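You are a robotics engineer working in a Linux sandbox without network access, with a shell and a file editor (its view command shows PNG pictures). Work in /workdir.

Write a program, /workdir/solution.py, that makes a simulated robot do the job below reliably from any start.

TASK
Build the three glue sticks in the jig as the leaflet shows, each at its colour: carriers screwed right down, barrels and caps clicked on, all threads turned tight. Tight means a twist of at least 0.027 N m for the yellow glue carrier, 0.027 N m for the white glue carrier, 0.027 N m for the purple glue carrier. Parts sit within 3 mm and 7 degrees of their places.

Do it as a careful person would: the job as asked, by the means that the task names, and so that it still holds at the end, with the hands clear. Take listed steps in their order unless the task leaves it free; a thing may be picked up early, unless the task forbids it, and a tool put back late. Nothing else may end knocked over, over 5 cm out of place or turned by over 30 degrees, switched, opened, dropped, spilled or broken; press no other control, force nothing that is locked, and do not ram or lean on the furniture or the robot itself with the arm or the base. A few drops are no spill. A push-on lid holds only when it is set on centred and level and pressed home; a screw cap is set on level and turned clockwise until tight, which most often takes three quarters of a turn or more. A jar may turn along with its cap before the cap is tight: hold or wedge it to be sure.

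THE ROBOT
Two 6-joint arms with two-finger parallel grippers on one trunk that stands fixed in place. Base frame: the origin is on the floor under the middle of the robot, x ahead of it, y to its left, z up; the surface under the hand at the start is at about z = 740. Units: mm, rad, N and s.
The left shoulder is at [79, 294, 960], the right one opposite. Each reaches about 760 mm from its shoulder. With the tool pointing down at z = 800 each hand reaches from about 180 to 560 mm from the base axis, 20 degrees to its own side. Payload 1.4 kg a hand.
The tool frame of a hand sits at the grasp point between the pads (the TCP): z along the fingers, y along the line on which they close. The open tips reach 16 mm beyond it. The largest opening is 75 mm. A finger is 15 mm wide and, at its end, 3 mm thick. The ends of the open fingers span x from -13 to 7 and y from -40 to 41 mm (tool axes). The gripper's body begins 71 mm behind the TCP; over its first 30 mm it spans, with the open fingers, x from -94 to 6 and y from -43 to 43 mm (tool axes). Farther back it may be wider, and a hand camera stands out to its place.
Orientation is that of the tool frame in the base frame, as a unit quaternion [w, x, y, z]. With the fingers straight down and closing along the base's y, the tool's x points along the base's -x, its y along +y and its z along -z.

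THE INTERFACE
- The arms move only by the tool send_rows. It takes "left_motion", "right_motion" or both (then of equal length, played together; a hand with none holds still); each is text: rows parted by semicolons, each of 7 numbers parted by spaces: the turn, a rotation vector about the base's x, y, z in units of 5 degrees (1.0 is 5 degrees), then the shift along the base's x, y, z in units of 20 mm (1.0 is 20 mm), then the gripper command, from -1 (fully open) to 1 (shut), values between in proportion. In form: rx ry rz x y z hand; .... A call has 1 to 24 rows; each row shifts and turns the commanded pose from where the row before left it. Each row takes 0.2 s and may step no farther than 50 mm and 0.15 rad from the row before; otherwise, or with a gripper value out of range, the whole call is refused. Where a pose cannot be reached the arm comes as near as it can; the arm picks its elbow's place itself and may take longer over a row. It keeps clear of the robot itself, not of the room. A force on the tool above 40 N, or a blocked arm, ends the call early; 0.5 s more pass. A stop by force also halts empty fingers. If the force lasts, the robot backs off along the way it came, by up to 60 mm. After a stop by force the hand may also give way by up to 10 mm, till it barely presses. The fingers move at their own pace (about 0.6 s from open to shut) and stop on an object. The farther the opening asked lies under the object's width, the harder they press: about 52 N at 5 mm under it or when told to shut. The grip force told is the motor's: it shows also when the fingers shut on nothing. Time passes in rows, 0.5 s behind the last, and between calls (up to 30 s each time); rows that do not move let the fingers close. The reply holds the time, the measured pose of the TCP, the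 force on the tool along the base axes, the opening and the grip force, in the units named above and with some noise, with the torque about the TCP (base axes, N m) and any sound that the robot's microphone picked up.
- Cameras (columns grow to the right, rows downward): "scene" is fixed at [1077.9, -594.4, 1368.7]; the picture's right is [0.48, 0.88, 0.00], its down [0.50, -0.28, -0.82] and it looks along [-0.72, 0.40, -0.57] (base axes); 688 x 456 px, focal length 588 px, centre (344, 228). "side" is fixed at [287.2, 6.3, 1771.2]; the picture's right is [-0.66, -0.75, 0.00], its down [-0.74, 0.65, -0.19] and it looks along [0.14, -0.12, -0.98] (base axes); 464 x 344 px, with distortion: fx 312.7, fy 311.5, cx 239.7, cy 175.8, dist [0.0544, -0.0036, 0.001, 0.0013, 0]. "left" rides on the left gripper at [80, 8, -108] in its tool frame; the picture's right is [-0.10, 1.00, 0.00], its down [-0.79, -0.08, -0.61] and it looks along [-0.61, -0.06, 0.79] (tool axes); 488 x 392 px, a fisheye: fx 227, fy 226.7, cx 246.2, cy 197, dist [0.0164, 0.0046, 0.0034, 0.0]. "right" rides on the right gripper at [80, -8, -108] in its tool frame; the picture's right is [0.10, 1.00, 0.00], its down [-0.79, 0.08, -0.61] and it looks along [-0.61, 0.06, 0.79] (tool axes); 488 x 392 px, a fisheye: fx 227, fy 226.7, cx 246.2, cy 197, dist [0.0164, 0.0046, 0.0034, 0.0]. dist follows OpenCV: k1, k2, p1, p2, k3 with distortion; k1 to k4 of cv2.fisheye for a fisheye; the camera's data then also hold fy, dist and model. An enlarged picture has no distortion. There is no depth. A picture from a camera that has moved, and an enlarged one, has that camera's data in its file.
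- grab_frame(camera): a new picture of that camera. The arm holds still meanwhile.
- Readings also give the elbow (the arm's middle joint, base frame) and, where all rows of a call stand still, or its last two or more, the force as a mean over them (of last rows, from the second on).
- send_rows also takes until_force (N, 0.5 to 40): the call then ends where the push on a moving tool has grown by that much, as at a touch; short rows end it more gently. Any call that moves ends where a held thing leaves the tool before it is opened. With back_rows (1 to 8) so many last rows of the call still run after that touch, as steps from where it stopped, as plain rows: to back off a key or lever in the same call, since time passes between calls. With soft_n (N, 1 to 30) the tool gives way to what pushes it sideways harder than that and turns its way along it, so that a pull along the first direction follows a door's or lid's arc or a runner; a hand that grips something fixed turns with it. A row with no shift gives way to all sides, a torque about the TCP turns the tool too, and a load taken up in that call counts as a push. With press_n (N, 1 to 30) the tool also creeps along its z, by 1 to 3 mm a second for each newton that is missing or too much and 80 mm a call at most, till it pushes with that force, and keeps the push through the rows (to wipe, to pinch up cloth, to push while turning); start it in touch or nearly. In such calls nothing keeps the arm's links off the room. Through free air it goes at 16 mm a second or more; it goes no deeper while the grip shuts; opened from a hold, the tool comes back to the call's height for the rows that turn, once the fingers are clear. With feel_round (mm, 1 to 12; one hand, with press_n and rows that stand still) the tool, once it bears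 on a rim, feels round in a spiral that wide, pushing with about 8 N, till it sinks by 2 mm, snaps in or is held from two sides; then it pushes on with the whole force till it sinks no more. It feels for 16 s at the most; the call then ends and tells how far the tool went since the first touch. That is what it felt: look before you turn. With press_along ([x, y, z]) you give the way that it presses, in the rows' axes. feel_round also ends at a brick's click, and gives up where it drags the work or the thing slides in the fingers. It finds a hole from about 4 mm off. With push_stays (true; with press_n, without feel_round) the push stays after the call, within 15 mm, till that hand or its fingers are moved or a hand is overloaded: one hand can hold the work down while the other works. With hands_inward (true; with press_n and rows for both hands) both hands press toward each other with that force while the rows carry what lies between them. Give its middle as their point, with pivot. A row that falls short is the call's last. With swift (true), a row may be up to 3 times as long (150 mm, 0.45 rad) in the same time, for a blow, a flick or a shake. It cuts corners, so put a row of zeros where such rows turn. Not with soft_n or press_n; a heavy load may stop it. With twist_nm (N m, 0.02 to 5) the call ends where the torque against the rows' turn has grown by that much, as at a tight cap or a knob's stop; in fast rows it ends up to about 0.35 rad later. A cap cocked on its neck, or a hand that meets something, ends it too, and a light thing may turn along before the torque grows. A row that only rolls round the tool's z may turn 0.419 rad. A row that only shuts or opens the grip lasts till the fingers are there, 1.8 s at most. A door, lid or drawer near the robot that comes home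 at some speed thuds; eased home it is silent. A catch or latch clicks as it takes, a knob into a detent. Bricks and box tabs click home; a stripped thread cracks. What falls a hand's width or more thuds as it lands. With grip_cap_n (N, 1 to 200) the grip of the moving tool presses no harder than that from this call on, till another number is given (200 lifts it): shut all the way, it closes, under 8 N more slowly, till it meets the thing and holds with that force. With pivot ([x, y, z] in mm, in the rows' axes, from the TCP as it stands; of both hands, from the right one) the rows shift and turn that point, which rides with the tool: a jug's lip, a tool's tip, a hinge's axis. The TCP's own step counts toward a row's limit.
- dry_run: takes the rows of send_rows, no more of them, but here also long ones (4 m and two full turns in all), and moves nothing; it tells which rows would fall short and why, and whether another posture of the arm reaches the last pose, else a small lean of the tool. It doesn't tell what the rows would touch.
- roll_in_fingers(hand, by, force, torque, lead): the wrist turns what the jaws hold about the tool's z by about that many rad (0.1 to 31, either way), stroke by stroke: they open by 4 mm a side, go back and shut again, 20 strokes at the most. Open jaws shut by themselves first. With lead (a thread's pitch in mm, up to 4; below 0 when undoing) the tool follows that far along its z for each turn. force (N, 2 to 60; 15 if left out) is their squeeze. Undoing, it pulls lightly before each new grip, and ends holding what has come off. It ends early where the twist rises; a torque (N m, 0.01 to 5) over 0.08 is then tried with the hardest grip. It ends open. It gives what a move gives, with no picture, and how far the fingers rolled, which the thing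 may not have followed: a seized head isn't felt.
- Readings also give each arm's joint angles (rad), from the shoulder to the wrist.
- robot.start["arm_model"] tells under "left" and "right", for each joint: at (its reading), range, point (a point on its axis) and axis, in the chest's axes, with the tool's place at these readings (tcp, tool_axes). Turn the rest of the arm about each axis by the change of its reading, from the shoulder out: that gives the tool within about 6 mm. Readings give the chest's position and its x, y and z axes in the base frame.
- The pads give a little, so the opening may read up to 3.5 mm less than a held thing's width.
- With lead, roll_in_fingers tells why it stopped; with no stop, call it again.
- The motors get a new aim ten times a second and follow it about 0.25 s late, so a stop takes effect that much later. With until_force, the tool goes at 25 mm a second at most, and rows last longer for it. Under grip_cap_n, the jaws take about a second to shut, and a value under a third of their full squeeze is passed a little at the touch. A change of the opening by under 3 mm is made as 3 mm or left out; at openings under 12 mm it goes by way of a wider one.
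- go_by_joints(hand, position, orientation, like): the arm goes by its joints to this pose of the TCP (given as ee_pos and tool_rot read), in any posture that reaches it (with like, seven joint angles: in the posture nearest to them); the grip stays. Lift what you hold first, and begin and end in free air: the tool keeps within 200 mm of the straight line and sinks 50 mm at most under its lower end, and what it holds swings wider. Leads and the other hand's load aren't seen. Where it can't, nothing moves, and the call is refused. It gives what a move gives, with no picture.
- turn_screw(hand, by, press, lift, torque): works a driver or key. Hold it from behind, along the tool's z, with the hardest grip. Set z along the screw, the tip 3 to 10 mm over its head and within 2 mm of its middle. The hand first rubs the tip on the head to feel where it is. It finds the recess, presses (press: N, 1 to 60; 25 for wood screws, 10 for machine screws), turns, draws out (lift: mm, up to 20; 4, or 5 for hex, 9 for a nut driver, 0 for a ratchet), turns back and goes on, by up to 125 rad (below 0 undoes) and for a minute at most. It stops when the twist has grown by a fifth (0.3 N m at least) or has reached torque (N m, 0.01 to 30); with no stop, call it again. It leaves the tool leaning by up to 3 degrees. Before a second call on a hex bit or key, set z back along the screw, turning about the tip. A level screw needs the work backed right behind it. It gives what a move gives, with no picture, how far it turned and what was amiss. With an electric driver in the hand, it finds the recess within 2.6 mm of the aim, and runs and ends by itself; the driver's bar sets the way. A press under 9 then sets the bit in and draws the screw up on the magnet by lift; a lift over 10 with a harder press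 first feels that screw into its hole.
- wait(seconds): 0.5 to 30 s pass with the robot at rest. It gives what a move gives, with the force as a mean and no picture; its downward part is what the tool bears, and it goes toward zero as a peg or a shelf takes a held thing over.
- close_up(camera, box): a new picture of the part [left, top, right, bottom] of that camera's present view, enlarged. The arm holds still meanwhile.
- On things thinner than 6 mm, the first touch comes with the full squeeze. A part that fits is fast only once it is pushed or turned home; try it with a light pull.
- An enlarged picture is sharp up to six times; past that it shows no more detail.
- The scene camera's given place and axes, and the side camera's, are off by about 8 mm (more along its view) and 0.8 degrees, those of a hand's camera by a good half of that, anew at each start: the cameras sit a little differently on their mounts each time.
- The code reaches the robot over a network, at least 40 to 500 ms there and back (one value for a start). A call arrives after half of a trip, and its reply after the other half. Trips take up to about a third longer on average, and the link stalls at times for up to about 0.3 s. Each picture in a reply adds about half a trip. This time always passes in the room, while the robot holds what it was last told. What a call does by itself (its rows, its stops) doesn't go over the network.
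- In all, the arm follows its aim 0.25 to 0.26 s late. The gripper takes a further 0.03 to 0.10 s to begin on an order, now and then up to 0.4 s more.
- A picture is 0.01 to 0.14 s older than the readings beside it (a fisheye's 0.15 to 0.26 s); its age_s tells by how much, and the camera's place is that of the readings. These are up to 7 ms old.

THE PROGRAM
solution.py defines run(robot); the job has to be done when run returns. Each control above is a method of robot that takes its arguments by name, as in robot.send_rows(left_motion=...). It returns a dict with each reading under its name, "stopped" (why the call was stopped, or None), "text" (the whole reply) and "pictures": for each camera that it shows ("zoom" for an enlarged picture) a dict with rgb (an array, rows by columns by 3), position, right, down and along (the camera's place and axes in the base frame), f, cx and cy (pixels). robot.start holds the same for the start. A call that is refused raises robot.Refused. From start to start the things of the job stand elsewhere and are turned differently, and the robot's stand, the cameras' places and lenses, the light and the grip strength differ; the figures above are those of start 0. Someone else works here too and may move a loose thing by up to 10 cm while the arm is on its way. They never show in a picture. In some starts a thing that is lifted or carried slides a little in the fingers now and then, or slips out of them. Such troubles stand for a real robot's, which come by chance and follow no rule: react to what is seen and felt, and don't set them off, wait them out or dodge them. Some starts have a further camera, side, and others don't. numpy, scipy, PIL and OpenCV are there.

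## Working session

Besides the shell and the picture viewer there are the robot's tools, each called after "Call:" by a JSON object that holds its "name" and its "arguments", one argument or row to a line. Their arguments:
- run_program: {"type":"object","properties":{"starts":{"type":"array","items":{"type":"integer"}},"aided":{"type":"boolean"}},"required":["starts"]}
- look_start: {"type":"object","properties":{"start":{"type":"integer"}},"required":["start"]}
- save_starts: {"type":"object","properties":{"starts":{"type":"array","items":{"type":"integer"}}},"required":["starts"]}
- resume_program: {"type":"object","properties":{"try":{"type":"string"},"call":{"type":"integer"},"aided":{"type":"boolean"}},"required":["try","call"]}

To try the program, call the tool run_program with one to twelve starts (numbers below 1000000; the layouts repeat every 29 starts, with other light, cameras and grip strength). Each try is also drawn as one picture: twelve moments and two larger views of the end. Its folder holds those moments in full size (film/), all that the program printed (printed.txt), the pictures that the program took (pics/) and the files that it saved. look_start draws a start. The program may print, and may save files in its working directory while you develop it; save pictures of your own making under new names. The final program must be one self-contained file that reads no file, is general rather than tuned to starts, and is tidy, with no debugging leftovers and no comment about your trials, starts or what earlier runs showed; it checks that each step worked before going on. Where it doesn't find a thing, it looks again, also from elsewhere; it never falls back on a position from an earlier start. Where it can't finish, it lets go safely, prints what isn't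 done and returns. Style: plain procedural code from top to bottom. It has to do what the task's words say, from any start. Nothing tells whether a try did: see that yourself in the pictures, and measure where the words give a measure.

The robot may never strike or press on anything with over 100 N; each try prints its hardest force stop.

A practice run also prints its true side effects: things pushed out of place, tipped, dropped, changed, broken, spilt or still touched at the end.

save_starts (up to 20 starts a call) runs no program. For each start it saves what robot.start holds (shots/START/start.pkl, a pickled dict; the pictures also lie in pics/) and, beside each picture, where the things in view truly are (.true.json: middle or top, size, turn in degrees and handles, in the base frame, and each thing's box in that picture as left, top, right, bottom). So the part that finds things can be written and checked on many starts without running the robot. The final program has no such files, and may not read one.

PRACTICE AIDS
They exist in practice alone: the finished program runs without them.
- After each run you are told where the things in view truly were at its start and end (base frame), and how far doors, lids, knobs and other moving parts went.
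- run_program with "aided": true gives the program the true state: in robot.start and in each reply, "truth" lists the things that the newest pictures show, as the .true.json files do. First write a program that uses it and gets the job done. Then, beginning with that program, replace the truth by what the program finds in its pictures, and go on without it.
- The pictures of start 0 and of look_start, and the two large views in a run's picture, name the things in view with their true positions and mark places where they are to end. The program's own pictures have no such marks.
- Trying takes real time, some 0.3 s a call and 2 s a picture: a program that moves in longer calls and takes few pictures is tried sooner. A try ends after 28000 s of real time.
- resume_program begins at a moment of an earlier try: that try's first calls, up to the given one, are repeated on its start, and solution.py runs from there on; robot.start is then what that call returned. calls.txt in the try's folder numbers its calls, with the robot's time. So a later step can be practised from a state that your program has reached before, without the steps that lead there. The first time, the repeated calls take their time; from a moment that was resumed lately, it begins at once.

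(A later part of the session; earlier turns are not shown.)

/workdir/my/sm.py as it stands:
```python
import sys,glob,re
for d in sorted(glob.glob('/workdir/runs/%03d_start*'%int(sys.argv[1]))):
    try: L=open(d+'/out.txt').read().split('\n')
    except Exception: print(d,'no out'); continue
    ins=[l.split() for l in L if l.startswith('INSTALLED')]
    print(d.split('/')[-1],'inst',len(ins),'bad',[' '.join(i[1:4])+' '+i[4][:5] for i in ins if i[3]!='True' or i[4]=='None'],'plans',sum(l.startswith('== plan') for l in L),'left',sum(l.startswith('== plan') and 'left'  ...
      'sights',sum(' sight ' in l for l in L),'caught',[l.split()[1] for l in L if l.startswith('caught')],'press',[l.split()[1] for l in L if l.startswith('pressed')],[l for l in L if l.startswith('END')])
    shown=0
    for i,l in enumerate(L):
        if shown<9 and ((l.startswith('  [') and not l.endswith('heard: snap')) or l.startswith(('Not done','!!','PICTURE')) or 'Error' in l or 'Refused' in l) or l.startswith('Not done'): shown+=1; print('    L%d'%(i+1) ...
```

Call:
{"name": "run_program", "arguments": {
  "starts": [12,14,43,37,40,41,30,50]
}}

```text
start 12: the program ran to its end; ended at 1647 s after 1200 calls; force stops 0; side effects: none; picture: runs/031_start12/film.png
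truly, at the start (base frame, mm): yellow twist knob middle [339.0, 198.0, 774.0], turned -95.0 degrees; yellow glue core middle [413.0, 116.0, 778.0], turned -95.0 degrees; white twist knob middle [333.0, 123.0, 774.0], turned -95.0 degrees; white glue core middle [425.0, 266.0, 778.0], turned -95.0 degrees; purple twist knob middle [346.0, 273.0, 774.0], turned -95.0 degrees; purple glue core middle [419.0, 191.0, 778.0], turned -95.0 degrees; yellow glue carrier middle [253.0, 130.0, 750.0], turned -95.0 degrees; yellow stick barrel middle [447.0, -415.0, 786.0], turned -88.0 degrees; yellow sample cap middle [335.0, -493.0, 758.0], turned -88.0 degrees; white glue carrier middle [260.0, 205.0, 750.0], turned -95.0 degrees; white stick barrel middle [445.0, -340.0, 786.0], turned -88.0 degrees; white sample cap middle [330.0, -344.0, 758.0], turned -88.0 degrees; purple glue carrier middle [266.0, 280.0, 750.0], turned -95.0 degrees; purple stick barrel middle [450.0, -490.0, 786.0], turned -88.0 degrees; purple sample cap middle [332.0, -418.0, 758.0], turned -88.0 degrees; kitting tray middle [387.0, -417.0, 745.0], turned -88.0 degrees
truly, at the end (base frame, mm): yellow twist knob middle [420.0, -20.0, 783.0], turned -90.0 degrees; yellow glue core middle [419.0, -20.0, 818.0], turned -107.0 degrees; white twist knob middle [420.0, -100.0, 783.0], turned -150.0 degrees; white glue core middle [420.0, -100.0, 818.0], turned -161.0 degrees; purple twist knob middle [420.0, -181.0, 783.0], turned 150.0 degrees; purple glue core middle [419.0, -181.0, 818.0], turned -148.0 degrees; yellow glue carrier middle [420.0, -20.0, 778.0], turned 56.0 degrees; yellow stick barrel middle [420.0, -20.0, 808.0], turned -34.0 degrees; yellow sample cap middle [420.0, -20.0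, 851.0], turned -14.0 degrees; white glue carrier middle [420.0, -100.0, 778.0], turned 45.0 degrees; white stick barrel middle [420.0, -100.0, 808.0], turned -51.0 degrees; white sample cap middle [420.0, -100.0, 851.0], turned -49.0 degrees; purple glue carrier middle [420.0, -181.0, 778.0], turned 56.0 degrees; purple stick barrel middle [420.0, -181.0, 808.0], turned -43.0 degrees; purple sample cap middle [420.0, -181.0, 851.0], turned -45.0 degrees; kitting tray middle [387.0, -417.0, 745.0], turned -88.0 degrees

start 14: the program ran to its end; ended at 1233 s after 866 calls; force stops 1, the hardest at 40 N; side effects: none; picture: runs/031_start14/film.png
truly, at the start (base frame, mm): yellow twist knob middle [541.0, 173.0, 774.0], turned -109.0 degrees; yellow glue core middle [591.0, 76.0, 778.0], turned -109.0 degrees; white twist knob middle [516.0, 103.0, 774.0], turned -109.0 degrees; white glue core middle [641.0, 217.0, 778.0], turned -109.0 degrees; purple twist knob middle [566.0, 244.0, 774.0], turned -109.0 degrees; purple glue core middle [616.0, 147.0, 778.0], turned -109.0 degrees; yellow glue carrier middle [440.0, 129.0, 750.0], turned -109.0 degrees; yellow stick barrel middle [578.0, -401.0, 786.0], turned -80.0 degrees; yellow sample cap middle [479.0, -496.0, 758.0], turned -80.0 degrees; white glue carrier middle [465.0, 200.0, 750.0], turned -109.0 degrees; white stick barrel middle [564.0, -328.0, 786.0], turned -80.0 degrees; white sample cap middle [451.0, -348.0, 758.0], turned -80.0 degrees; purple glue carrier middle [490.0, 271.0, 750.0], turned -109.0 degrees; purple stick barrel middle [592.0, -475.0, 786.0], turned -80.0 degrees; purple sample cap middle [465.0, -422.0, 758.0], turned -80.0 degrees; kitting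 tray middle [541.0, 173.0, 745.0], turned -109.0 degrees
truly, at the end (base frame, mm): yellow twist knob middle [528.0, -55.0, 760.0], turned 62.0 degrees; yellow glue core middle [592.0, 76.0, 778.0], turned -109.0 degrees; white twist knob middle [549.0, -109.0, 765.0], turned 112.0 degrees; white glue core middle [642.0, 218.0, 778.0], turned -109.0 degrees; purple twist knob middle [569.0, -180.0, 783.0], turned -150.0 degrees; purple glue core middle [570.0, -180.0, 818.0], turned -152.0 degrees; yellow glue carrier middle [513.0, -48.0, 754.0], turned 107.0 degrees; yellow stick barrel middle [578.0, -401.0, 786.0], turned -80.0 degrees; yellow sample cap middle [479.0, -496.0, 758.0], turned -80.0 degrees; white glue carrier middle [534.0, -115.0, 764.0], turned -67.0 degrees; white stick barrel middle [564.0, -328.0, 786.0], turned -80.0 degrees; white sample cap middle [451.0, -348.0, 758.0], turned -80.0 degrees; purple glue carrier middle [569.0, -180.0, 778.0], turned 18.0 degrees; purple stick barrel middle [569.0, -180.0, 808.0], turned -46.0 degrees; purple sample cap middle [569.0, -180.0, 851.0], turned -48.0 degrees; kitting tray middle [519.0, -412.0, 745.0], turned -80.0 degrees

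start 43: the program ran to its end; ended at 1630 s after 1176 calls; force stops 2, the hardest at 40 N; side effects: none; picture: runs/031_start43/film.png
truly, at the start (base frame, mm): yellow twist knob middle [541.0, 173.0, 774.0], turned -109.0 degrees; yellow glue core middle [591.0, 76.0, 778.0], turned -109.0 degrees; white twist knob middle [516.0, 103.0, 774.0], turned -109.0 degrees; white glue core middle [641.0, 217.0, 778.0], turned -109.0 degrees; purple twist knob middle [566.0, 244.0, 774.0], turned -109.0 degrees; purple glue core middle [616.0, 147.0, 778.0], turned -109.0 degrees; yellow glue carrier middle [440.0, 129.0, 750.0], turned -109.0 degrees; yellow stick barrel middle [578.0, -401.0, 786.0], turned -80.0 degrees; yellow sample cap middle [479.0, -496.0, 758.0], turned -80.0 degrees; white glue carrier middle [465.0, 200.0, 750.0], turned -109.0 degrees; white stick barrel middle [564.0, -328.0, 786.0], turned -80.0 degrees; white sample cap middle [451.0, -348.0, 758.0], turned -80.0 degrees; purple glue carrier middle [490.0, 271.0, 750.0], turned -109.0 degrees; purple stick barrel middle [592.0, -475.0, 786.0], turned -80.0 degrees; purple sample cap middle [465.0, -422.0, 758.0], turned -80.0 degrees; kitting tray middle [541.0, 173.0, 745.0], turned -109.0 degrees
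truly, at the end (base frame, mm): yellow twist knob middle [526.0, -58.0, 760.0], turned 65.0 degrees; yellow glue core middle [591.0, 76.0, 778.0], turned -109.0 degrees; white twist knob middle [586.0, -91.0, 770.0], turned -7.0 degrees; white glue core middle [620.0, -73.0, 759.0], turned -19.0 degrees; purple twist knob middle [570.0, -180.0, 782.0], turned 150.0 degrees; purple glue core middle [571.0, -180.0, 818.0], turned -151.0 degrees; yellow glue carrier middle [512.0, -47.0, 753.0], turned 170.0 degrees; yellow stick barrel middle [578.0, -401.0, 786.0], turned -80.0 degrees; yellow sample cap middle [479.0, -496.0, 758.0], turned -80.0 degrees; white glue carrier middle [583.0, -93.0, 771.0], turned 168.0 degrees; white stick barrel middle [450.0, -55.0, 756.0], turned -58.0 degrees; white sample cap middle [451.0, -348.0, 758.0], turned -80.0 degrees; purple glue carrier middle [570.0, -180.0, 778.0], turned 16.0 degrees; purple stick barrel middle [570.0, -180.0, 808.0], turned -46.0 degrees; purple sample cap middle [570.0, -180.0, 850.0], turned -45.0 degrees; kitting tray middle [519.0, -412.0, 745.0], turned -80.0 degrees

start 37: the program ran to its end; ended at 2200 s after 1152 calls; force stops 0; side effects: none; picture: runs/031_start37/film.png
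truly, at the start (base frame, mm): yellow twist knob middle [493.0, 174.0, 774.0], turned -81.0 degrees; yellow glue core middle [583.0, 112.0, 778.0], turned -81.0 degrees; white twist knob middle [504.0, 100.0, 774.0], turned -81.0 degrees; white glue core middle [561.0, 260.0, 778.0], turned -81.0 degrees; purple twist knob middle [482.0, 248.0, 774.0], turned -81.0 degrees; purple glue core middle [572.0, 186.0, 778.0], turned -81.0 degrees; yellow glue carrier middle [425.0, 88.0, 750.0], turned -81.0 degrees; yellow stick barrel middle [539.0, -386.0, 786.0], turned -95.0 degrees; yellow sample cap middle [418.0, -452.0, 758.0], turned -95.0 degrees; white glue carrier middle [414.0, 162.0, 750.0], turned -81.0 degrees; white stick barrel middle [545.0, -312.0, 786.0], turned -95.0 degrees; white sample cap middle [431.0, -302.0, 758.0], turned -95.0 degrees; purple glue carrier middle [402.0, 236.0, 750.0], turned -81.0 degrees; purple stick barrel middle [533.0, -461.0, 786.0], turned -95.0 degrees; purple sample cap middle [424.0, -377.0, 758.0], turned -95.0 degrees; kitting tray middle [479.0, -381.0, 745.0], turned -95.0 degrees
truly, at the end (base frame, mm): yellow twist knob middle [570.0, -21.0, 783.0], turned -151.0 degrees; yellow glue core middle [569.0, -21.0, 818.0], turned -106.0 degrees; white twist knob middle [570.0, -100.0, 783.0], turned -151.0 degrees; white glue core middle [570.0, -100.0, 818.0], turned -129.0 degrees; purple twist knob middle [570.0, -180.0, 783.0], turned -152.0 degrees; purple glue core middle [570.0, -180.0, 818.0], turned -126.0 degrees; yellow glue carrier middle [570.0, -21.0, 778.0], turned 79.0 degrees; yellow stick barrel middle [570.0, -21.0, 808.0], turned -56.0 degrees; yellow sample cap middle [570.0, -21.0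, 851.0], turned -43.0 degrees; white glue carrier middle [570.0, -100.0, 778.0], turned 62.0 degrees; white stick barrel middle [570.0, -100.0, 808.0], turned -72.0 degrees; white sample cap middle [570.0, -100.0, 851.0], turned -73.0 degrees; purple glue carrier middle [570.0, -180.0, 778.0], turned 48.0 degrees; purple stick barrel middle [570.0, -180.0, 808.0], turned -62.0 degrees; purple sample cap middle [570.0, -180.0, 851.0], turned -69.0 degrees; kitting tray middle [479.0, -381.0, 745.0], turned -95.0 degrees

start 40: the program ran to its end; ended at 2144 s after 1182 calls; force stops 0; side effects: none; picture: runs/031_start40/film.png
truly, at the start (base frame, mm): yellow twist knob middle [501.0, 216.0, 774.0], turned -104.0 degrees; yellow glue core middle [560.0, 124.0, 778.0], turned -104.0 degrees; white twist knob middle [482.0, 144.0, 774.0], turned -104.0 degrees; white glue core middle [597.0, 269.0, 778.0], turned -104.0 degrees; purple twist knob middle [519.0, 289.0, 774.0], turned -104.0 degrees; purple glue core middle [578.0, 196.0, 778.0], turned -104.0 degrees; yellow glue carrier middle [405.0, 163.0, 750.0], turned -104.0 degrees; yellow stick barrel middle [570.0, -413.0, 786.0], turned -88.0 degrees; yellow sample cap middle [457.0, -492.0, 758.0], turned -88.0 degrees; white glue carrier middle [423.0, 236.0, 750.0], turned -104.0 degrees; white stick barrel middle [567.0, -338.0, 786.0], turned -88.0 degrees; white sample cap middle [452.0, -342.0, 758.0], turned -88.0 degrees; purple glue carrier middle [442.0, 309.0, 750.0], turned -104.0 degrees; purple stick barrel middle [572.0, -488.0, 786.0], turned -88.0 degrees; purple sample cap middle [455.0, -417.0, 758.0], turned -88.0 degrees; kitting tray middle [501.0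, 216.0, 745.0], turned -104.0 degrees
truly, at the end (base frame, mm): yellow twist knob middle [570.0, -21.0, 783.0], turned -149.0 degrees; yellow glue core middle [570.0, -20.0, 818.0], turned -129.0 degrees; white twist knob middle [569.0, -100.0, 783.0], turned -150.0 degrees; white glue core middle [570.0, -101.0, 818.0], turned -150.0 degrees; purple twist knob middle [569.0, -180.0, 783.0], turned -150.0 degrees; purple glue core middle [570.0, -181.0, 818.0], turned -151.0 degrees; yellow glue carrier middle [570.0, -21.0, 778.0], turned 51.0 degrees; yellow stick barrel middle [570.0, -21.0, 808.0], turned -47.0 degrees; yellow sample cap middle [570.0, -21.0, 851.0], turned -33.0 degrees; white glue carrier middle [569.0, -100.0, 778.0], turned 35.0 degrees; white stick barrel middle [569.0, -100.0, 808.0], turned -62.0 degrees; white sample cap middle [569.0, -100.0, 851.0], turned -59.0 degrees; purple glue carrier middle [569.0, -180.0, 778.0], turned 17.0 degrees; purple stick barrel middle [569.0, -180.0, 808.0], turned -54.0 degrees; purple sample cap middle [569.0, -180.0, 851.0], turned -59.0 degrees; kitting tray middle [510.0, -415.0, 745.0], turned -88.0 degrees

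start 41: the program ran to its end; ended at 1558 s after 936 calls; force stops 0; side effects: none; picture: runs/031_start41/film.png
truly, at the start (base frame, mm): yellow twist knob middle [339.0, 198.0, 774.0], turned -95.0 degrees; yellow glue core middle [413.0, 116.0, 778.0], turned -95.0 degrees; white twist knob middle [333.0, 123.0, 774.0], turned -95.0 degrees; white glue core middle [425.0, 266.0, 778.0], turned -95.0 degrees; purple twist knob middle [346.0, 273.0, 774.0], turned -95.0 degrees; purple glue core middle [419.0, 191.0, 778.0], turned -95.0 degrees; yellow glue carrier middle [253.0, 130.0, 750.0], turned -95.0 degrees; yellow stick barrel middle [447.0, -415.0, 786.0], turned -88.0 degrees; yellow sample cap middle [335.0, -493.0, 758.0], turned -88.0 degrees; white glue carrier middle [260.0, 205.0, 750.0], turned -95.0 degrees; white stick barrel middle [445.0, -340.0, 786.0], turned -88.0 degrees; white sample cap middle [330.0, -344.0, 758.0], turned -88.0 degrees; purple glue carrier middle [266.0, 280.0, 750.0], turned -95.0 degrees; purple stick barrel middle [450.0, -490.0, 786.0], turned -88.0 degrees; purple sample cap middle [332.0, -418.0, 758.0], turned -88.0 degrees; kitting tray middle [387.0, -417.0, 745.0], turned -88.0 degrees
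truly, at the end (base frame, mm): yellow twist knob middle [420.0, -20.0, 783.0], turned -91.0 degrees; yellow glue core middle [420.0, -21.0, 818.0], turned -105.0 degrees; white twist knob middle [420.0, -100.0, 783.0], turned -151.0 degrees; white glue core middle [420.0, -100.0, 818.0], turned -156.0 degrees; purple twist knob middle [420.0, -180.0, 782.0], turned 148.0 degrees; purple glue core middle [421.0, -180.0, 818.0], turned -154.0 degrees; yellow glue carrier middle [420.0, -20.0, 778.0], turned 56.0 degrees; yellow stick barrel middle [420.0, -20.0, 808.0], turned -33.0 degrees; yellow sample cap middle [420.0, -20.0, 851.0], turned -14.0 degrees; white glue carrier middle [420.0, -100.0, 778.0], turned 45.0 degrees; white stick barrel middle [420.0, -100.0, 808.0], turned -50.0 degrees; white sample cap middle [420.0, -101.0, 851.0], turned -48.0 degrees; purple glue carrier middle [420.0, -180.0, 778.0], turned 69.0 degrees; purple stick barrel middle [420.0, -180.0, 808.0], turned -42.0 degrees; purple sample cap middle [420.0, -181.0, 850.0], turned -41.0 degrees; kitting tray middle [387.0, -417.0, 745.0], turned -88.0 degrees

start 30: the program ran to its end; ended at 1712 s after 1089 calls; force stops 0; side effects: none; picture: runs/031_start30/film.png
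truly, at the start (base frame, mm): yellow twist knob middle [522.0, 172.0, 774.0], turned -110.0 degrees; yellow glue core middle [571.0, 74.0, 778.0], turned -110.0 degrees; white twist knob middle [496.0, 102.0, 774.0], turned -110.0 degrees; white glue core middle [624.0, 215.0, 778.0], turned -110.0 degrees; purple twist knob middle [549.0, 243.0, 774.0], turned -110.0 degrees; purple glue core middle [597.0, 144.0, 778.0], turned -110.0 degrees; yellow glue carrier middle [421.0, 130.0, 750.0], turned -110.0 degrees; yellow stick barrel middle [539.0, -377.0, 786.0], turned -96.0 degrees; yellow sample cap middle [417.0, -439.0, 758.0], turned -96.0 degrees; white glue carrier middle [448.0, 200.0, 750.0], turned -110.0 degrees; white stick barrel middle [547.0, -302.0, 786.0], turned -96.0 degrees; white sample cap middle [433.0, -290.0, 758.0], turned -96.0 degrees; purple glue carrier middle [474.0, 271.0, 750.0], turned -110.0 degrees; purple stick barrel middle [531.0, -452.0, 786.0], turned -96.0 degrees; purple sample cap middle [425.0, -364.0, 758.0], turned -96.0 degrees; kitting tray middle [480.0, -370.0, 745.0], turned -96.0 degrees
truly, at the end (base frame, mm): yellow twist knob middle [520.0, -20.0, 782.0], turned -91.0 degrees; yellow glue core middle [520.0, -20.0, 818.0], turned -134.0 degrees; white twist knob middle [520.0, -100.0, 783.0], turned -152.0 degrees; white glue core middle [520.0, -100.0, 818.0], turned -158.0 degrees; purple twist knob middle [520.0, -180.0, 783.0], turned -151.0 degrees; purple glue core middle [520.0, -180.0, 818.0], turned -158.0 degrees; yellow glue carrier middle [520.0, -20.0, 778.0], turned 49.0 degrees; yellow stick barrel middle [520.0, -20.0, 808.0], turned -55.0 degrees; yellow sample cap middle [520.0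, -20.0, 850.0], turned -43.0 degrees; white glue carrier middle [520.0, -100.0, 778.0], turned 25.0 degrees; white stick barrel middle [520.0, -100.0, 808.0], turned -72.0 degrees; white sample cap middle [520.0, -100.0, 851.0], turned -74.0 degrees; purple glue carrier middle [520.0, -180.0, 778.0], turned 8.0 degrees; purple stick barrel middle [520.0, -180.0, 808.0], turned -63.0 degrees; purple sample cap middle [520.0, -180.0, 851.0], turned -70.0 degrees; kitting tray middle [480.0, -370.0, 745.0], turned -96.0 degrees

start 50: the program ran to its end; ended at 1659 s after 1008 calls; force stops 0; side effects: none; picture: runs/031_start50/film.png
truly, at the start (base frame, mm): yellow twist knob middle [513.0, 193.0, 774.0], turned -75.0 degrees; yellow glue core middle [610.0, 141.0, 778.0], turned -75.0 degrees; white twist knob middle [532.0, 120.0, 774.0], turned -75.0 degrees; white glue core middle [571.0, 286.0, 778.0], turned -75.0 degrees; purple twist knob middle [494.0, 265.0, 774.0], turned -75.0 degrees; purple glue core middle [591.0, 213.0, 778.0], turned -75.0 degrees; yellow glue carrier middle [455.0, 100.0, 750.0], turned -75.0 degrees; yellow stick barrel middle [519.0, -415.0, 786.0], turned -101.0 degrees; yellow sample cap middle [391.0, -466.0, 758.0], turned -101.0 degrees; white glue carrier middle [436.0, 172.0, 750.0], turned -75.0 degrees; white stick barrel middle [533.0, -342.0, 786.0], turned -101.0 degrees; white sample cap middle [420.0, -319.0, 758.0], turned -101.0 degrees; purple glue carrier middle [417.0, 245.0, 750.0], turned -75.0 degrees; purple stick barrel middle [504.0, -489.0, 786.0], turned -101.0 degrees; purple sample cap middle [406.0, -393.0, 758.0], turned -101.0 degrees; kitting tray middle [460.0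, -403.0, 745.0], turned -101.0 degrees
truly, at the end (base frame, mm): yellow twist knob middle [470.0, -20.0, 783.0], turned -92.0 degrees; yellow glue core middle [470.0, -20.0, 818.0], turned -112.0 degrees; white twist knob middle [470.0, -101.0, 782.0], turned -90.0 degrees; white glue core middle [471.0, -101.0, 818.0], turned -135.0 degrees; purple twist knob middle [470.0, -180.0, 783.0], turned -151.0 degrees; purple glue core middle [469.0, -180.0, 818.0], turned -136.0 degrees; yellow glue carrier middle [470.0, -20.0, 778.0], turned 92.0 degrees; yellow stick barrel middle [470.0, -20.0, 808.0], turned -51.0 degrees; yellow sample cap middle [470.0, -20.0, 851.0], turned -39.0 degrees; white glue carrier middle [470.0, -101.0, 778.0], turned 79.0 degrees; white stick barrel middle [470.0, -101.0, 808.0], turned -70.0 degrees; white sample cap middle [470.0, -101.0, 851.0], turned -72.0 degrees; purple glue carrier middle [470.0, -180.0, 778.0], turned 40.0 degrees; purple stick barrel middle [470.0, -180.0, 808.0], turned -60.0 degrees; purple sample cap middle [470.0, -180.0, 851.0], turned -69.0 degrees; kitting tray middle [460.0, -403.0, 745.0], turned -101.0 degrees
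```

```bash
cd /workdir && python3 my/sm.py 31 220
```

```text
031_start12 inst 15 bad [] plans 19 left 4 sights 141 caught [] press ['18', '21', '15', '18', '24', '12'] ['END real 1427 cpu 75 sim 1647 calls 1200']
031_start14 inst 8 bad ['carrier yellow False None'] plans 14 left 5 sights 99 caught [] press ['24', '27'] ['END real 1072 cpu 125 sim 1233 calls 866']
    L111 !! lost carrier yellow [554.66 -32.78 820.04] 37.8
    L150  [436 593s] send_rows r {} [568.2, -97.8, 809.2] F [-13.3, -4.0, -4.8] op 38.2 0.0 stopped in row 2 (right hand): the force on the tool passed its limit at 40 N (the readings are from after the stop); the commanded pose 
    L153 !! lost carrier white [ 554.93 -111.96 804.96] 38.2
    L158 !! no plan
    L289 !! no plan
    L290 Not done on the yellow stick: carrier, core, barrel, cap.
    L291 Not done on the white stick: carrier, core, barrel, cap.
031_start30 inst 15 bad [] plans 22 left 7 sights 167 caught ['barrel'] press ['24', '18', '21', '18', '21', '27'] ['END real 1458 cpu 86 sim 1712 calls 1089']
031_start37 inst 15 bad [] plans 23 left 7 sights 171 caught [] press ['24', '21', '21', '24', '18', '15'] ['END real 1740 cpu 94 sim 2199 calls 1152']
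    L118 !! not gripped
031_start40 inst 15 bad [] plans 23 left 8 sights 173 caught ['cap'] press ['24', '21', '15', '24', '21', '24'] ['END real 1778 cpu 91 sim 2144 calls 1182']
031_start41 inst 15 bad [] plans 19 left 4 sights 149 caught [] press ['18', '24', '21', '21', '27', '27'] ['END real 1349 cpu 76 sim 1558 calls 936']
031_start43 inst 10 bad ['carrier yellow False None'] plans 19 left 6 sights 107 caught [] press ['24', '24'] ['END real 1410 cpu 157 sim 1630 calls 1176']
    L110 !! lost carrier yellow [557.51 -29.89 828.16] 37.8
    L153  [487 742s] send_rows r {} [574.3, -92.3, 798.1] F [2.3, 1.5, -0.3] op 0.0 21.6 stopped in row 10 (right hand): the held thing left the tool; the commanded pose is now the measured one stopped in row 10 (right hand): the
    L253  [758 1233s] send_rows r {} [571.3, -91.4, 899.4] F [-7.2, -2.8, -7.5] op 29.7 44.6 stopped in row 2 (right hand): the force on the tool passed its limit at 40 N (the readings are from after the stop); the commanded pose
    L256  [762 1236s] send_rows r {} [561.3, -95.9, 886.1] F [-7.9, -3.2, -5.8] op 29.7 44.7 stopped in row 2 (right hand): the force on the tool passed its limit at 40 N (the readings are from after the stop); the commanded pose
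    L264 !! gone ('barrel', 'white')
    L304 !! not gripped
    L357 Not done on the yellow stick: carrier, core, barrel, cap.
    L358 Not done on the white stick: barrel, cap.
031_start50 inst 15 bad [] plans 22 left 7 sights 146 caught [] press ['18', '18', '18', '24', '15', '27'] ['END real 1383 cpu 79 sim 1659 calls 1008']
```

```bash
cd /workdir && sed -n 88,156p runs/031_start14/out.txt | cut -c1-230; cat my/lg.sh; cat my/vn.py
```

```text
#102 #103   free knob [0.34 0.1  0.21] lean [0.01 0.07] m 0.91 0.79
INSTALLED knob purple True 0.21339390378977896
CHECKPOINT carrier_yellow call 221
== plan carrier yellow right [25.   49.32 28.84] [555.22 -27.3  771.99] t 322.8
#104 seen right [('carrier', 'yellow', 46, [427.0, 130.0, 744.0])]
#105 gauge carrier [424.41 127.91 746.17] ax [-0.12 -0.13] yaw -0.0 0.77
moving [ 0.43 -0.91 -0.35]
#106 gauge carrier [423.64 128.04 746.05] ax [-0.13 -0.17] yaw -0.0 0.74
gripped carrier yellow held [ 3.93 -0.   19.8 ] ax [-24.54  -0.03] yaw -49.5 y -1.2178635248263845 opening 23.4
#107 lifted [ 3.09  0.21 19.86] ax [-24.41  -0.09] yaw -49.2 0.81
#108 #109   sight [-2.5  -8.53 72.91] lean [0.86 0.56] yaw -20.7 m 0.98 0.97 held [ 3.14  0.08 19.66] F [5.2 3.1 0.4]
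#110 #111   sight [ 1.6   2.31 73.29] lean [-0.47 -0.3 ] yaw -20.5 m 0.97 0.94 held [ 3.15  0.08 19.68] F [-5.9 -4.2 -0.1]
#112 #113   sight [-2.47  0.38 63.69] lean [0.19 0.19] yaw -20.6 m 0.88 0.91 held [ 3.36  0.04 19.43] F [ 5.6  3.4 -0.1]
#114 #115   sight [ 0.92  2.25 71.39] lean [-0.34 -0.09] yaw -20.6 m 0.92 0.96 held [ 3.35  0.06 19.41] F [-5.1 -2.2 -0.7]
#116 #117   sight [-2.24 -0.   62.55] lean [0.26 0.33] yaw -20.6 m 0.89 0.96 held [ 3.47  0.02 19.25] F [2.8 2.2 0.5]
#118 #119   sight [ 1.58  1.9  73.78] lean [-0.4  -0.11] yaw -20.6 m 0.97 0.94 held [ 3.4   0.04 19.32] F [-8.2 -2.7 -1.1]
#120 #121   sight [-1.09 -1.57 62.07] lean [0.26 0.32] yaw -20.6 m 0.89 0.90 held [ 3.46  0.02 19.26] F [ 5.   3.  -0.7]
#122 #123   sight [ 0.54 -0.8  55.98] lean [0.08 0.28] yaw -20.6 m 0.89 0.93 held [ 3.62  0.04 19.06] F [3.3 1.4 0.5]
#124 #125   sight [ 0.28 -0.75 44.42] lean [0.28 0.32] yaw -20.6 m 0.86 0.89 held [ 3.51  0.07 19.27] F [ 3.5  2.7 -0.2]
strokes 35.0 [ 84.99 -27.01]
#126 #127   free carrier [ 0.19 -0.72 44.47] lean [0.08 0.18] m 0.83 0.93
#128 #129 #130   free carrier [-1.71 -0.38 23.22] lean [0.01 0.04] m 0.62 0.21
INSTALLED carrier yellow False None
!! lost carrier yellow [554.66 -32.78 820.04] 37.8
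#131 #132 #133 #134 #135 #136 #137 #138 #139 seen right [('core', 'purple', 78, [604.0, 145.0, 744.0]), ('core', 'yellow', 74, [579.0, 73.0, 744.0])]
#140 #141 #142 #143 #144 #145 #146 #147 #148 seen right [('carrier', 'purple', 48, [480.0, 271.0, 744.0]), ('carrier', 'white', 50, [455.0, 199.0, 744.0]), ('core', 'purple', 80, [607.0, 145.0, 744.0]), ('core', 'white', 77, [632.
#149 #150 #151 #152 #153 #154 #155 #156 #157 seen right [('carrier', 'purple', 50, [480.0, 272.0, 744.0]), ('carrier', 'white', 49, [454.0, 200.0, 744.0]), ('core', 'purple', 80, [606.0, 146.0, 744.0]), ('core', 'white', 76, [632.
#158 #159 #160 #161 #162 #163 #164 #165 #166 seen right [('carrier', 'purple', 49, [478.0, 272.0, 744.0]), ('carrier', 'white', 49, [453.0, 200.0, 744.0]), ('core', 'purple', 78, [605.0, 147.0, 744.0]), ('core', 'white', 73, [630.
#167 #168 #169 #170 #171 #172 #173 #174 #175 seen right [('core', 'purple', 78, [604.0, 145.0, 744.0]), ('core', 'yellow', 75, [579.0, 73.0, 744.0])]
#176 #177 #178 #179 #180 #181 #182 #183 #184 seen right [('barrel', 'purple', 113, [577.0, -486.0, 744.0]), ('barrel', 'white', 117, [550.0, -338.0, 744.0]), ('barrel', 'yellow', 125, [563.0, -412.0, 744.0]), ('cap', 'purple', 59,
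#185 #186 #187 #188 #189 #190 #191 #192 #193 seen right [('barrel', 'purple', 117, [577.0, -486.0, 744.0]), ('barrel', 'white', 107, [549.0, -337.0, 744.0]), ('barrel', 'yellow', 104, [562.0, -411.0, 744.0]), ('cap', 'purple', 52,
#194 #195 #196 #197 #198 #199 #200 #201 #202 seen right [('barrel', 'purple', 117, [578.0, -487.0, 744.0]), ('barrel', 'white', 124, [550.0, -338.0, 744.0]), ('barrel', 'yellow', 123, [564.0, -412.0, 744.0]), ('cap', 'yellow', 52,
#203 #204 #205 #206 #207 #208 #209 #210 #211 seen right [('barrel', 'white', 130, [551.0, -335.0, 744.0]), ('cap', 'white', 72, [437.0, -356.0, 744.0])]
CHECKPOINT carrier_white call 356
== plan carrier white left [ 20.   -14.28 -42.38] [455.89 -60.86 743.93] t 453.1
#212 seen left [('carrier', 'purple', 46, [477.0, 267.0, 744.0]), ('carrier', 'white', 47, [452.0, 196.0, 744.0])]
#213 gauge carrier [450.44 194.79 744.28] ax [ 0.   -0.04] yaw -0.0 0.78
#214 gauge carrier [451.59 194.71 743.15] ax [ 0.04 -0.06] yaw -0.0 0.73
gripped carrier white held [ 3.29  0.   19.48] ax [-20.16  -0.  ] yaw 14.4 y 0.7091869562435704 opening 23.6
#215 lifted [ 3.49  0.14 18.63] ax [-21.24  -0.74] yaw 18.3 0.73
set down [458.08 -62.4  740.72] goal [455.89 -60.86 743.93] steps 7 force 1.5 [ 2.4 -3.   1.6]
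== plan carrier white right [20.   30.83 21.37] [ 558.63 -104.81  773.16] t 500.5
#216 seen right [('carrier', 'white', 49, [456.0, -62.0, 744.0])]
#217 gauge carrier [456.76 -60.47 739.89] ax [-0.01 -0.07] yaw -0.0 0.91
#218 gauge carrier [457.6  -61.97 739.79] ax [-0.02 -0.13] yaw -0.0 0.84
gripped carrier white held [ 3.34 -0.   19.8 ] ax [-19.7  -0. ] yaw -30.8 y -0.6118372696051892 opening 23.2
#219 lifted [ 2.7   0.1  19.93] ax [-19.49   0.  ] yaw -30.9 0.78
#220 #221   sight [ 0.88 -1.08 73.81] lean [ 0.13 -0.21] yaw -9.4 m 0.96 0.98 held [ 2.39  0.12 20.35] F [-0.3  0.4  0.1]
#222 #223   sight [ 0.76  1.2  70.36] lean [ 0.04 -0.42] yaw -9.3 m 0.95 0.98 held [ 2.37  0.12 20.36] F [4.1 1.6 0.2]
#224 #225   sight [-0.32  0.88 65.53] lean [ 0.13 -0.38] yaw -9.3 m 0.89 0.98 held [ 2.37  0.14 20.32] F [5.7 2.6 0. ]
#226 #227   sight [ 0.77  1.24 65.25] lean [-0.14 -0.54] yaw -9.3 m 0.92 0.98 held [ 2.35  0.13 20.37] F [-4.4 -1.9 -0.1]
#228 #229   sight [ 0.96  1.3  67.49] lean [-0.27 -0.58] yaw -9.3 m 0.94 0.97 held [ 2.32  0.18 20.45] F [ 4.8  2.7 -0.7]
#230 #231   sight [-1.36 -0.28 65.62] lean [ 0.01 -0.49] yaw -9.3 m 0.92 0.97 held [ 2.34  0.14 20.4 ] F [ 6.7  2.8 -0.8]
#232 #233   sight [ 0.9   0.02 66.32] lean [-0.32 -0.66] yaw -9.3 m 0.90 0.97 held [ 2.35  0.13 20.36] F [-1.6  0.2  0.5]
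#234 #235   sight [ 0.19 -0.31 53.82] lean [-0.28 -0.64] yaw -9.3 m 0.85 0.97 held [ 2.35  0.14 20.41] F [0.6 0.5 1.4]
#236 #237   sight [ 0.86 -0.03 46.  ] lean [-0.37 -0.64] yaw -9.3 m 0.83 0.97 held [ 2.34  0.15 20.42] F [0.8 0.2 1.3]
strokes 20.0 [ 85.4 -42.6]
#238 #239   free carrier [-0.23  0.04 44.11] lean [-0.05  0.07] m 0.80 0.87
moving [1.73 0.1  1.01]
#240 #241   free carrier [-0.49 -0.15 41.98] lean [0.12 0.03] m 0.82 0.85
moving [-3.13 -1.67 -4.47]
#242 #243   free carrier [ 2.19  3.03 41.22] lean [-0.02  0.04] m 0.69 0.21
  [436 593s] send_rows r {} [568.2, -97.8, 809.2] F [-13.3, -4.0, -4.8] T [-0.03, 0.07, -0.01] op 38.2 0.0 stopped in row 2 (right hand): the force on the tool passed its limit at 40 N (the readings are from after the stop); the c
moving [ 1.48 -0.37  0.52]
#244 INSTALLED carrier white False None
!! lost carrier white [ 554.93 -111.96  804.96] 38.2
#245 #246 #247 #248 #249 #250 #251 #252 #253 seen right [('core', 'yellow', 77, [579.0, 72.0, 744.0])]
#254 #255 #256 #257 #258 #259 #260 #261 #262 seen right [('carrier', 'purple', 49, [479.0, 270.0, 744.0]), ('core', 'purple', 79, [606.0, 145.0, 744.0]), ('core', 'white', 75, [631.0, 216.0, 744.0]), ('core', 'yellow', 71, [581.0,
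#263 #264 #265 #266 #267 #268 #269 #270 #271 seen right [('carrier', 'purple', 48, [480.0, 271.0, 744.0]), ('core', 'purple', 80, [606.0, 145.0, 744.0]), ('core', 'white', 73, [631.0, 217.0, 744.0]), ('core', 'yellow', 72, [580.0,
#!/bin/bash
# lg.sh RUN START FROM TO : compact log lines
sed -n "$3,$4p" /workdir/runs/$(printf %03d $1)_start$2/out.txt | sed -e 's/\(#[0-9]* \)*#\([0-9]*\) */#\2 /' -e 's/  */ /g' -e 's/\([0-9]\.[0-9][0-9]\)[0-9]*/\1/g' | cut -c1-${5:-170}
from dbg import *
import os
N=notes(sys.argv[1],sys.argv[2])
sel=[int(a) for a in sys.argv[3].split(',')] if len(sys.argv)>3 else range(len(N))[-6:]
ims=[];names=[]
for i in sel:
    n=N[i]; pic=pic_of(n)
    im=pic['rgb'].copy() if n[3] is None or n[0]=='scan' or os.environ.get('RAW') else draw(pic,visible_edges(pic,n[1],n[3]),n[3])
    ims.append(flip(im)); names.append('%d %s %s %.2f'%(i,n[0],n[1],n[4]))
tile(ims,names=names,cols=min(len(ims),3 if len(ims)!=4 else 2)); print(len(N))
```

```bash
cd /workdir && grep -n -E '^\s+\[(2[3-9][0-9]|4[12][0-9]|43[0-8]) ' runs/031_start14/calls_full.txt | sed -n '18,75p' | cut -d: -f2- | cut -c1-190; cd my; RAW=1 python3 vn.py 31 14 126,128,238,240,242,244
```

```text
  [258 377s] send_rows r {} [566.9, -5.5, 826.7] F [-4.6, -4.9, 3.2] T [0.04, 0.01, 0.01] op 23.8 11.5  
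  [259 379s] send_rows r {} [570.2, -3.1, 824.0] F [-9.1, -6.4, 2.2] T [-0.05, -0.08, -0.02] op 23.8 11.5  
  [260 380s] send_rows r {} [566.8, -4.8, 820.9] F [-0.1, 0.1, 1.2] T [0.01, -0.09, -0.06] op 37.8 0.0  
  [261 384s] send_rows r {} [566.5, -17.7, 822.1] F [-8.7, -2.8, -0.7] T [-0.02, -0.05, -0.02] op 37.8 0.1  
  [263 385s] send_rows r {} [566.6, -17.7, 822.2] F [-6.6, -2.3, -0.4] T [-0.03, -0.03, 0.02] op 37.8 0.1  
  [264 387s] send_rows r {} [566.0, -18.8, 830.6] F [0.0, 0.6, -1.5] T [0.04, -0.03, -0.03] op 37.8 0.1  
  [266 388s] send_rows r {} [566.0, -18.4, 831.7] F [-1.6, -1.1, -1.8] T [-0.02, -0.02, -0.01] op 45.8 0.1  
  [267 392s] send_rows r {} [451.3, -79.4, 1085.0] F [0.1, -0.6, -0.1] T [0.0, -0.01, 0.0] op 74.8 0.1  
  [277 400s] send_rows r {} [389.8, 18.9, 1125.7] F [2.7, 3.7, 3.2] T [0.04, 0.02, 0.0] op 74.8 0.1  
  [287 407s] send_rows r {} [324.9, 53.9, 1124.9] F [1.1, 3.7, 3.1] T [-0.02, 0.02, 0.0] op 74.8 0.1  
  [297 415s] send_rows r {} [413.4, 38.2, 1131.8] F [-3.5, -3.2, -3.6] T [0.0, -0.05, 0.02] op 74.8 0.1  
  [410 546s] send_rows r {} [565.9, -93.8, 833.6] F [0.6, 0.5, 1.4] T [0.01, 0.04, -0.01] op 23.2 15.9  
  [412 548s] send_rows r {} [566.1, -93.2, 825.7] F [0.8, 0.2, 1.3] T [-0.01, 0.04, -0.01] op 23.2 17.0  
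  [414 550s] send_rows r {} [565.7, -93.2, 825.0] F [2.4, 1.2, 1.2] T [0.0, 0.03, 0.0] op 38.2 0.1  
  [415 552s] send_rows r {} [570.6, -97.4, 824.6] F [-8.6, -2.0, -1.0] T [-0.03, -0.02, 0.03] op 38.2 0.0  
  [417 554s] send_rows r {} [572.1, -95.9, 821.3] F [-7.5, -2.0, -0.8] T [-0.02, -0.05, 0.0] op 38.2 0.2  
  [418 556s] send_rows r {'grip_cap_n': 9} [573.5, -95.7, 823.6] F [-8.3, -2.1, 0.3] T [-0.03, -0.02, -0.02] op 23.8 9.3  
  [419 562s] send_rows r {} [566.5, -90.1, 819.8] F [-6.9, -4.5, 4.4] T [0.03, -0.03, 0.04] op 23.8 8.8  
  [420 564s] send_rows r {} [570.7, -86.3, 818.2] F [-9.5, -4.5, 1.5] T [0.07, -0.01, 0.0] op 23.8 8.7  
  [421 566s] send_rows r {} [569.0, -86.7, 815.3] F [-3.1, -0.8, 1.4] T [0.0, 0.02, 0.01] op 37.8 0.1  
  [422 570s] send_rows r {} [574.2, -98.1, 817.0] F [-1.6, 0.8, -2.2] T [-0.02, -0.01, -0.03] op 37.8 0.0  
  [424 572s] send_rows r {} [575.5, -97.5, 818.6] F [-3.5, 0.0, -1.4] T [-0.02, -0.04, 0.0] op 37.8 0.1  
  [426 573s] send_rows r {} [577.2, -94.7, 823.8] F [-6.7, -2.7, -0.3] T [0.01, -0.04, -0.03] op 37.8 0.0  
  [427 575s] send_rows r {'grip_cap_n': 9} [576.5, -95.1, 824.0] F [8.8, 1.7, 3.7] T [0.01, 0.09, 0.02] op 24.1 7.3  
  [428 581s] send_rows r {} [579.3, -86.5, 824.0] F [-9.2, -4.4, 4.8] T [-0.1, -0.07, 0.03] op 24.1 7.0  
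  [429 584s] send_rows r {} [582.8, -82.1, 821.9] F [-8.3, -4.7, 3.2] T [0.01, -0.08, 0.02] op 24.1 6.5  
  [430 584s] send_rows r {} [571.7, -87.0, 812.1] F [6.4, 4.2, 0.0] T [-0.03, -0.02, -0.03] op 38.2 0.0  
  [431 589s] send_rows r {} [587.7, -90.6, 831.1] F [2.5, 0.6, 8.7] T [-0.13, 0.03, -0.14] op 38.2 0.0  
  [433 591s] send_rows r {} [578.5, -94.0, 822.8] F [-18.8, -6.5, -2.1] T [-0.03, -0.07, 0.0] op 38.2 0.1  
  [435 592s] send_rows r {} [578.4, -94.1, 822.7] F [-19.8, -5.7, -2.1] T [0.05, -0.09, -0.04] op 38.2 0.1  
  [436 593s] send_rows r {} [568.2, -97.8, 809.2] F [-13.3, -4.0, -4.8] T [-0.03, 0.07, -0.01] op 38.2 0.0 stopped in row 2 (right hand): the force on the tool passed its limit at 40 N (the 
  [438 595s] send_rows r {} [569.4, -97.6, 810.6] F [-29.1, -9.1, -6.6] T [-0.02, 0.0, 0.01] op 38.2 0.1  
514
```

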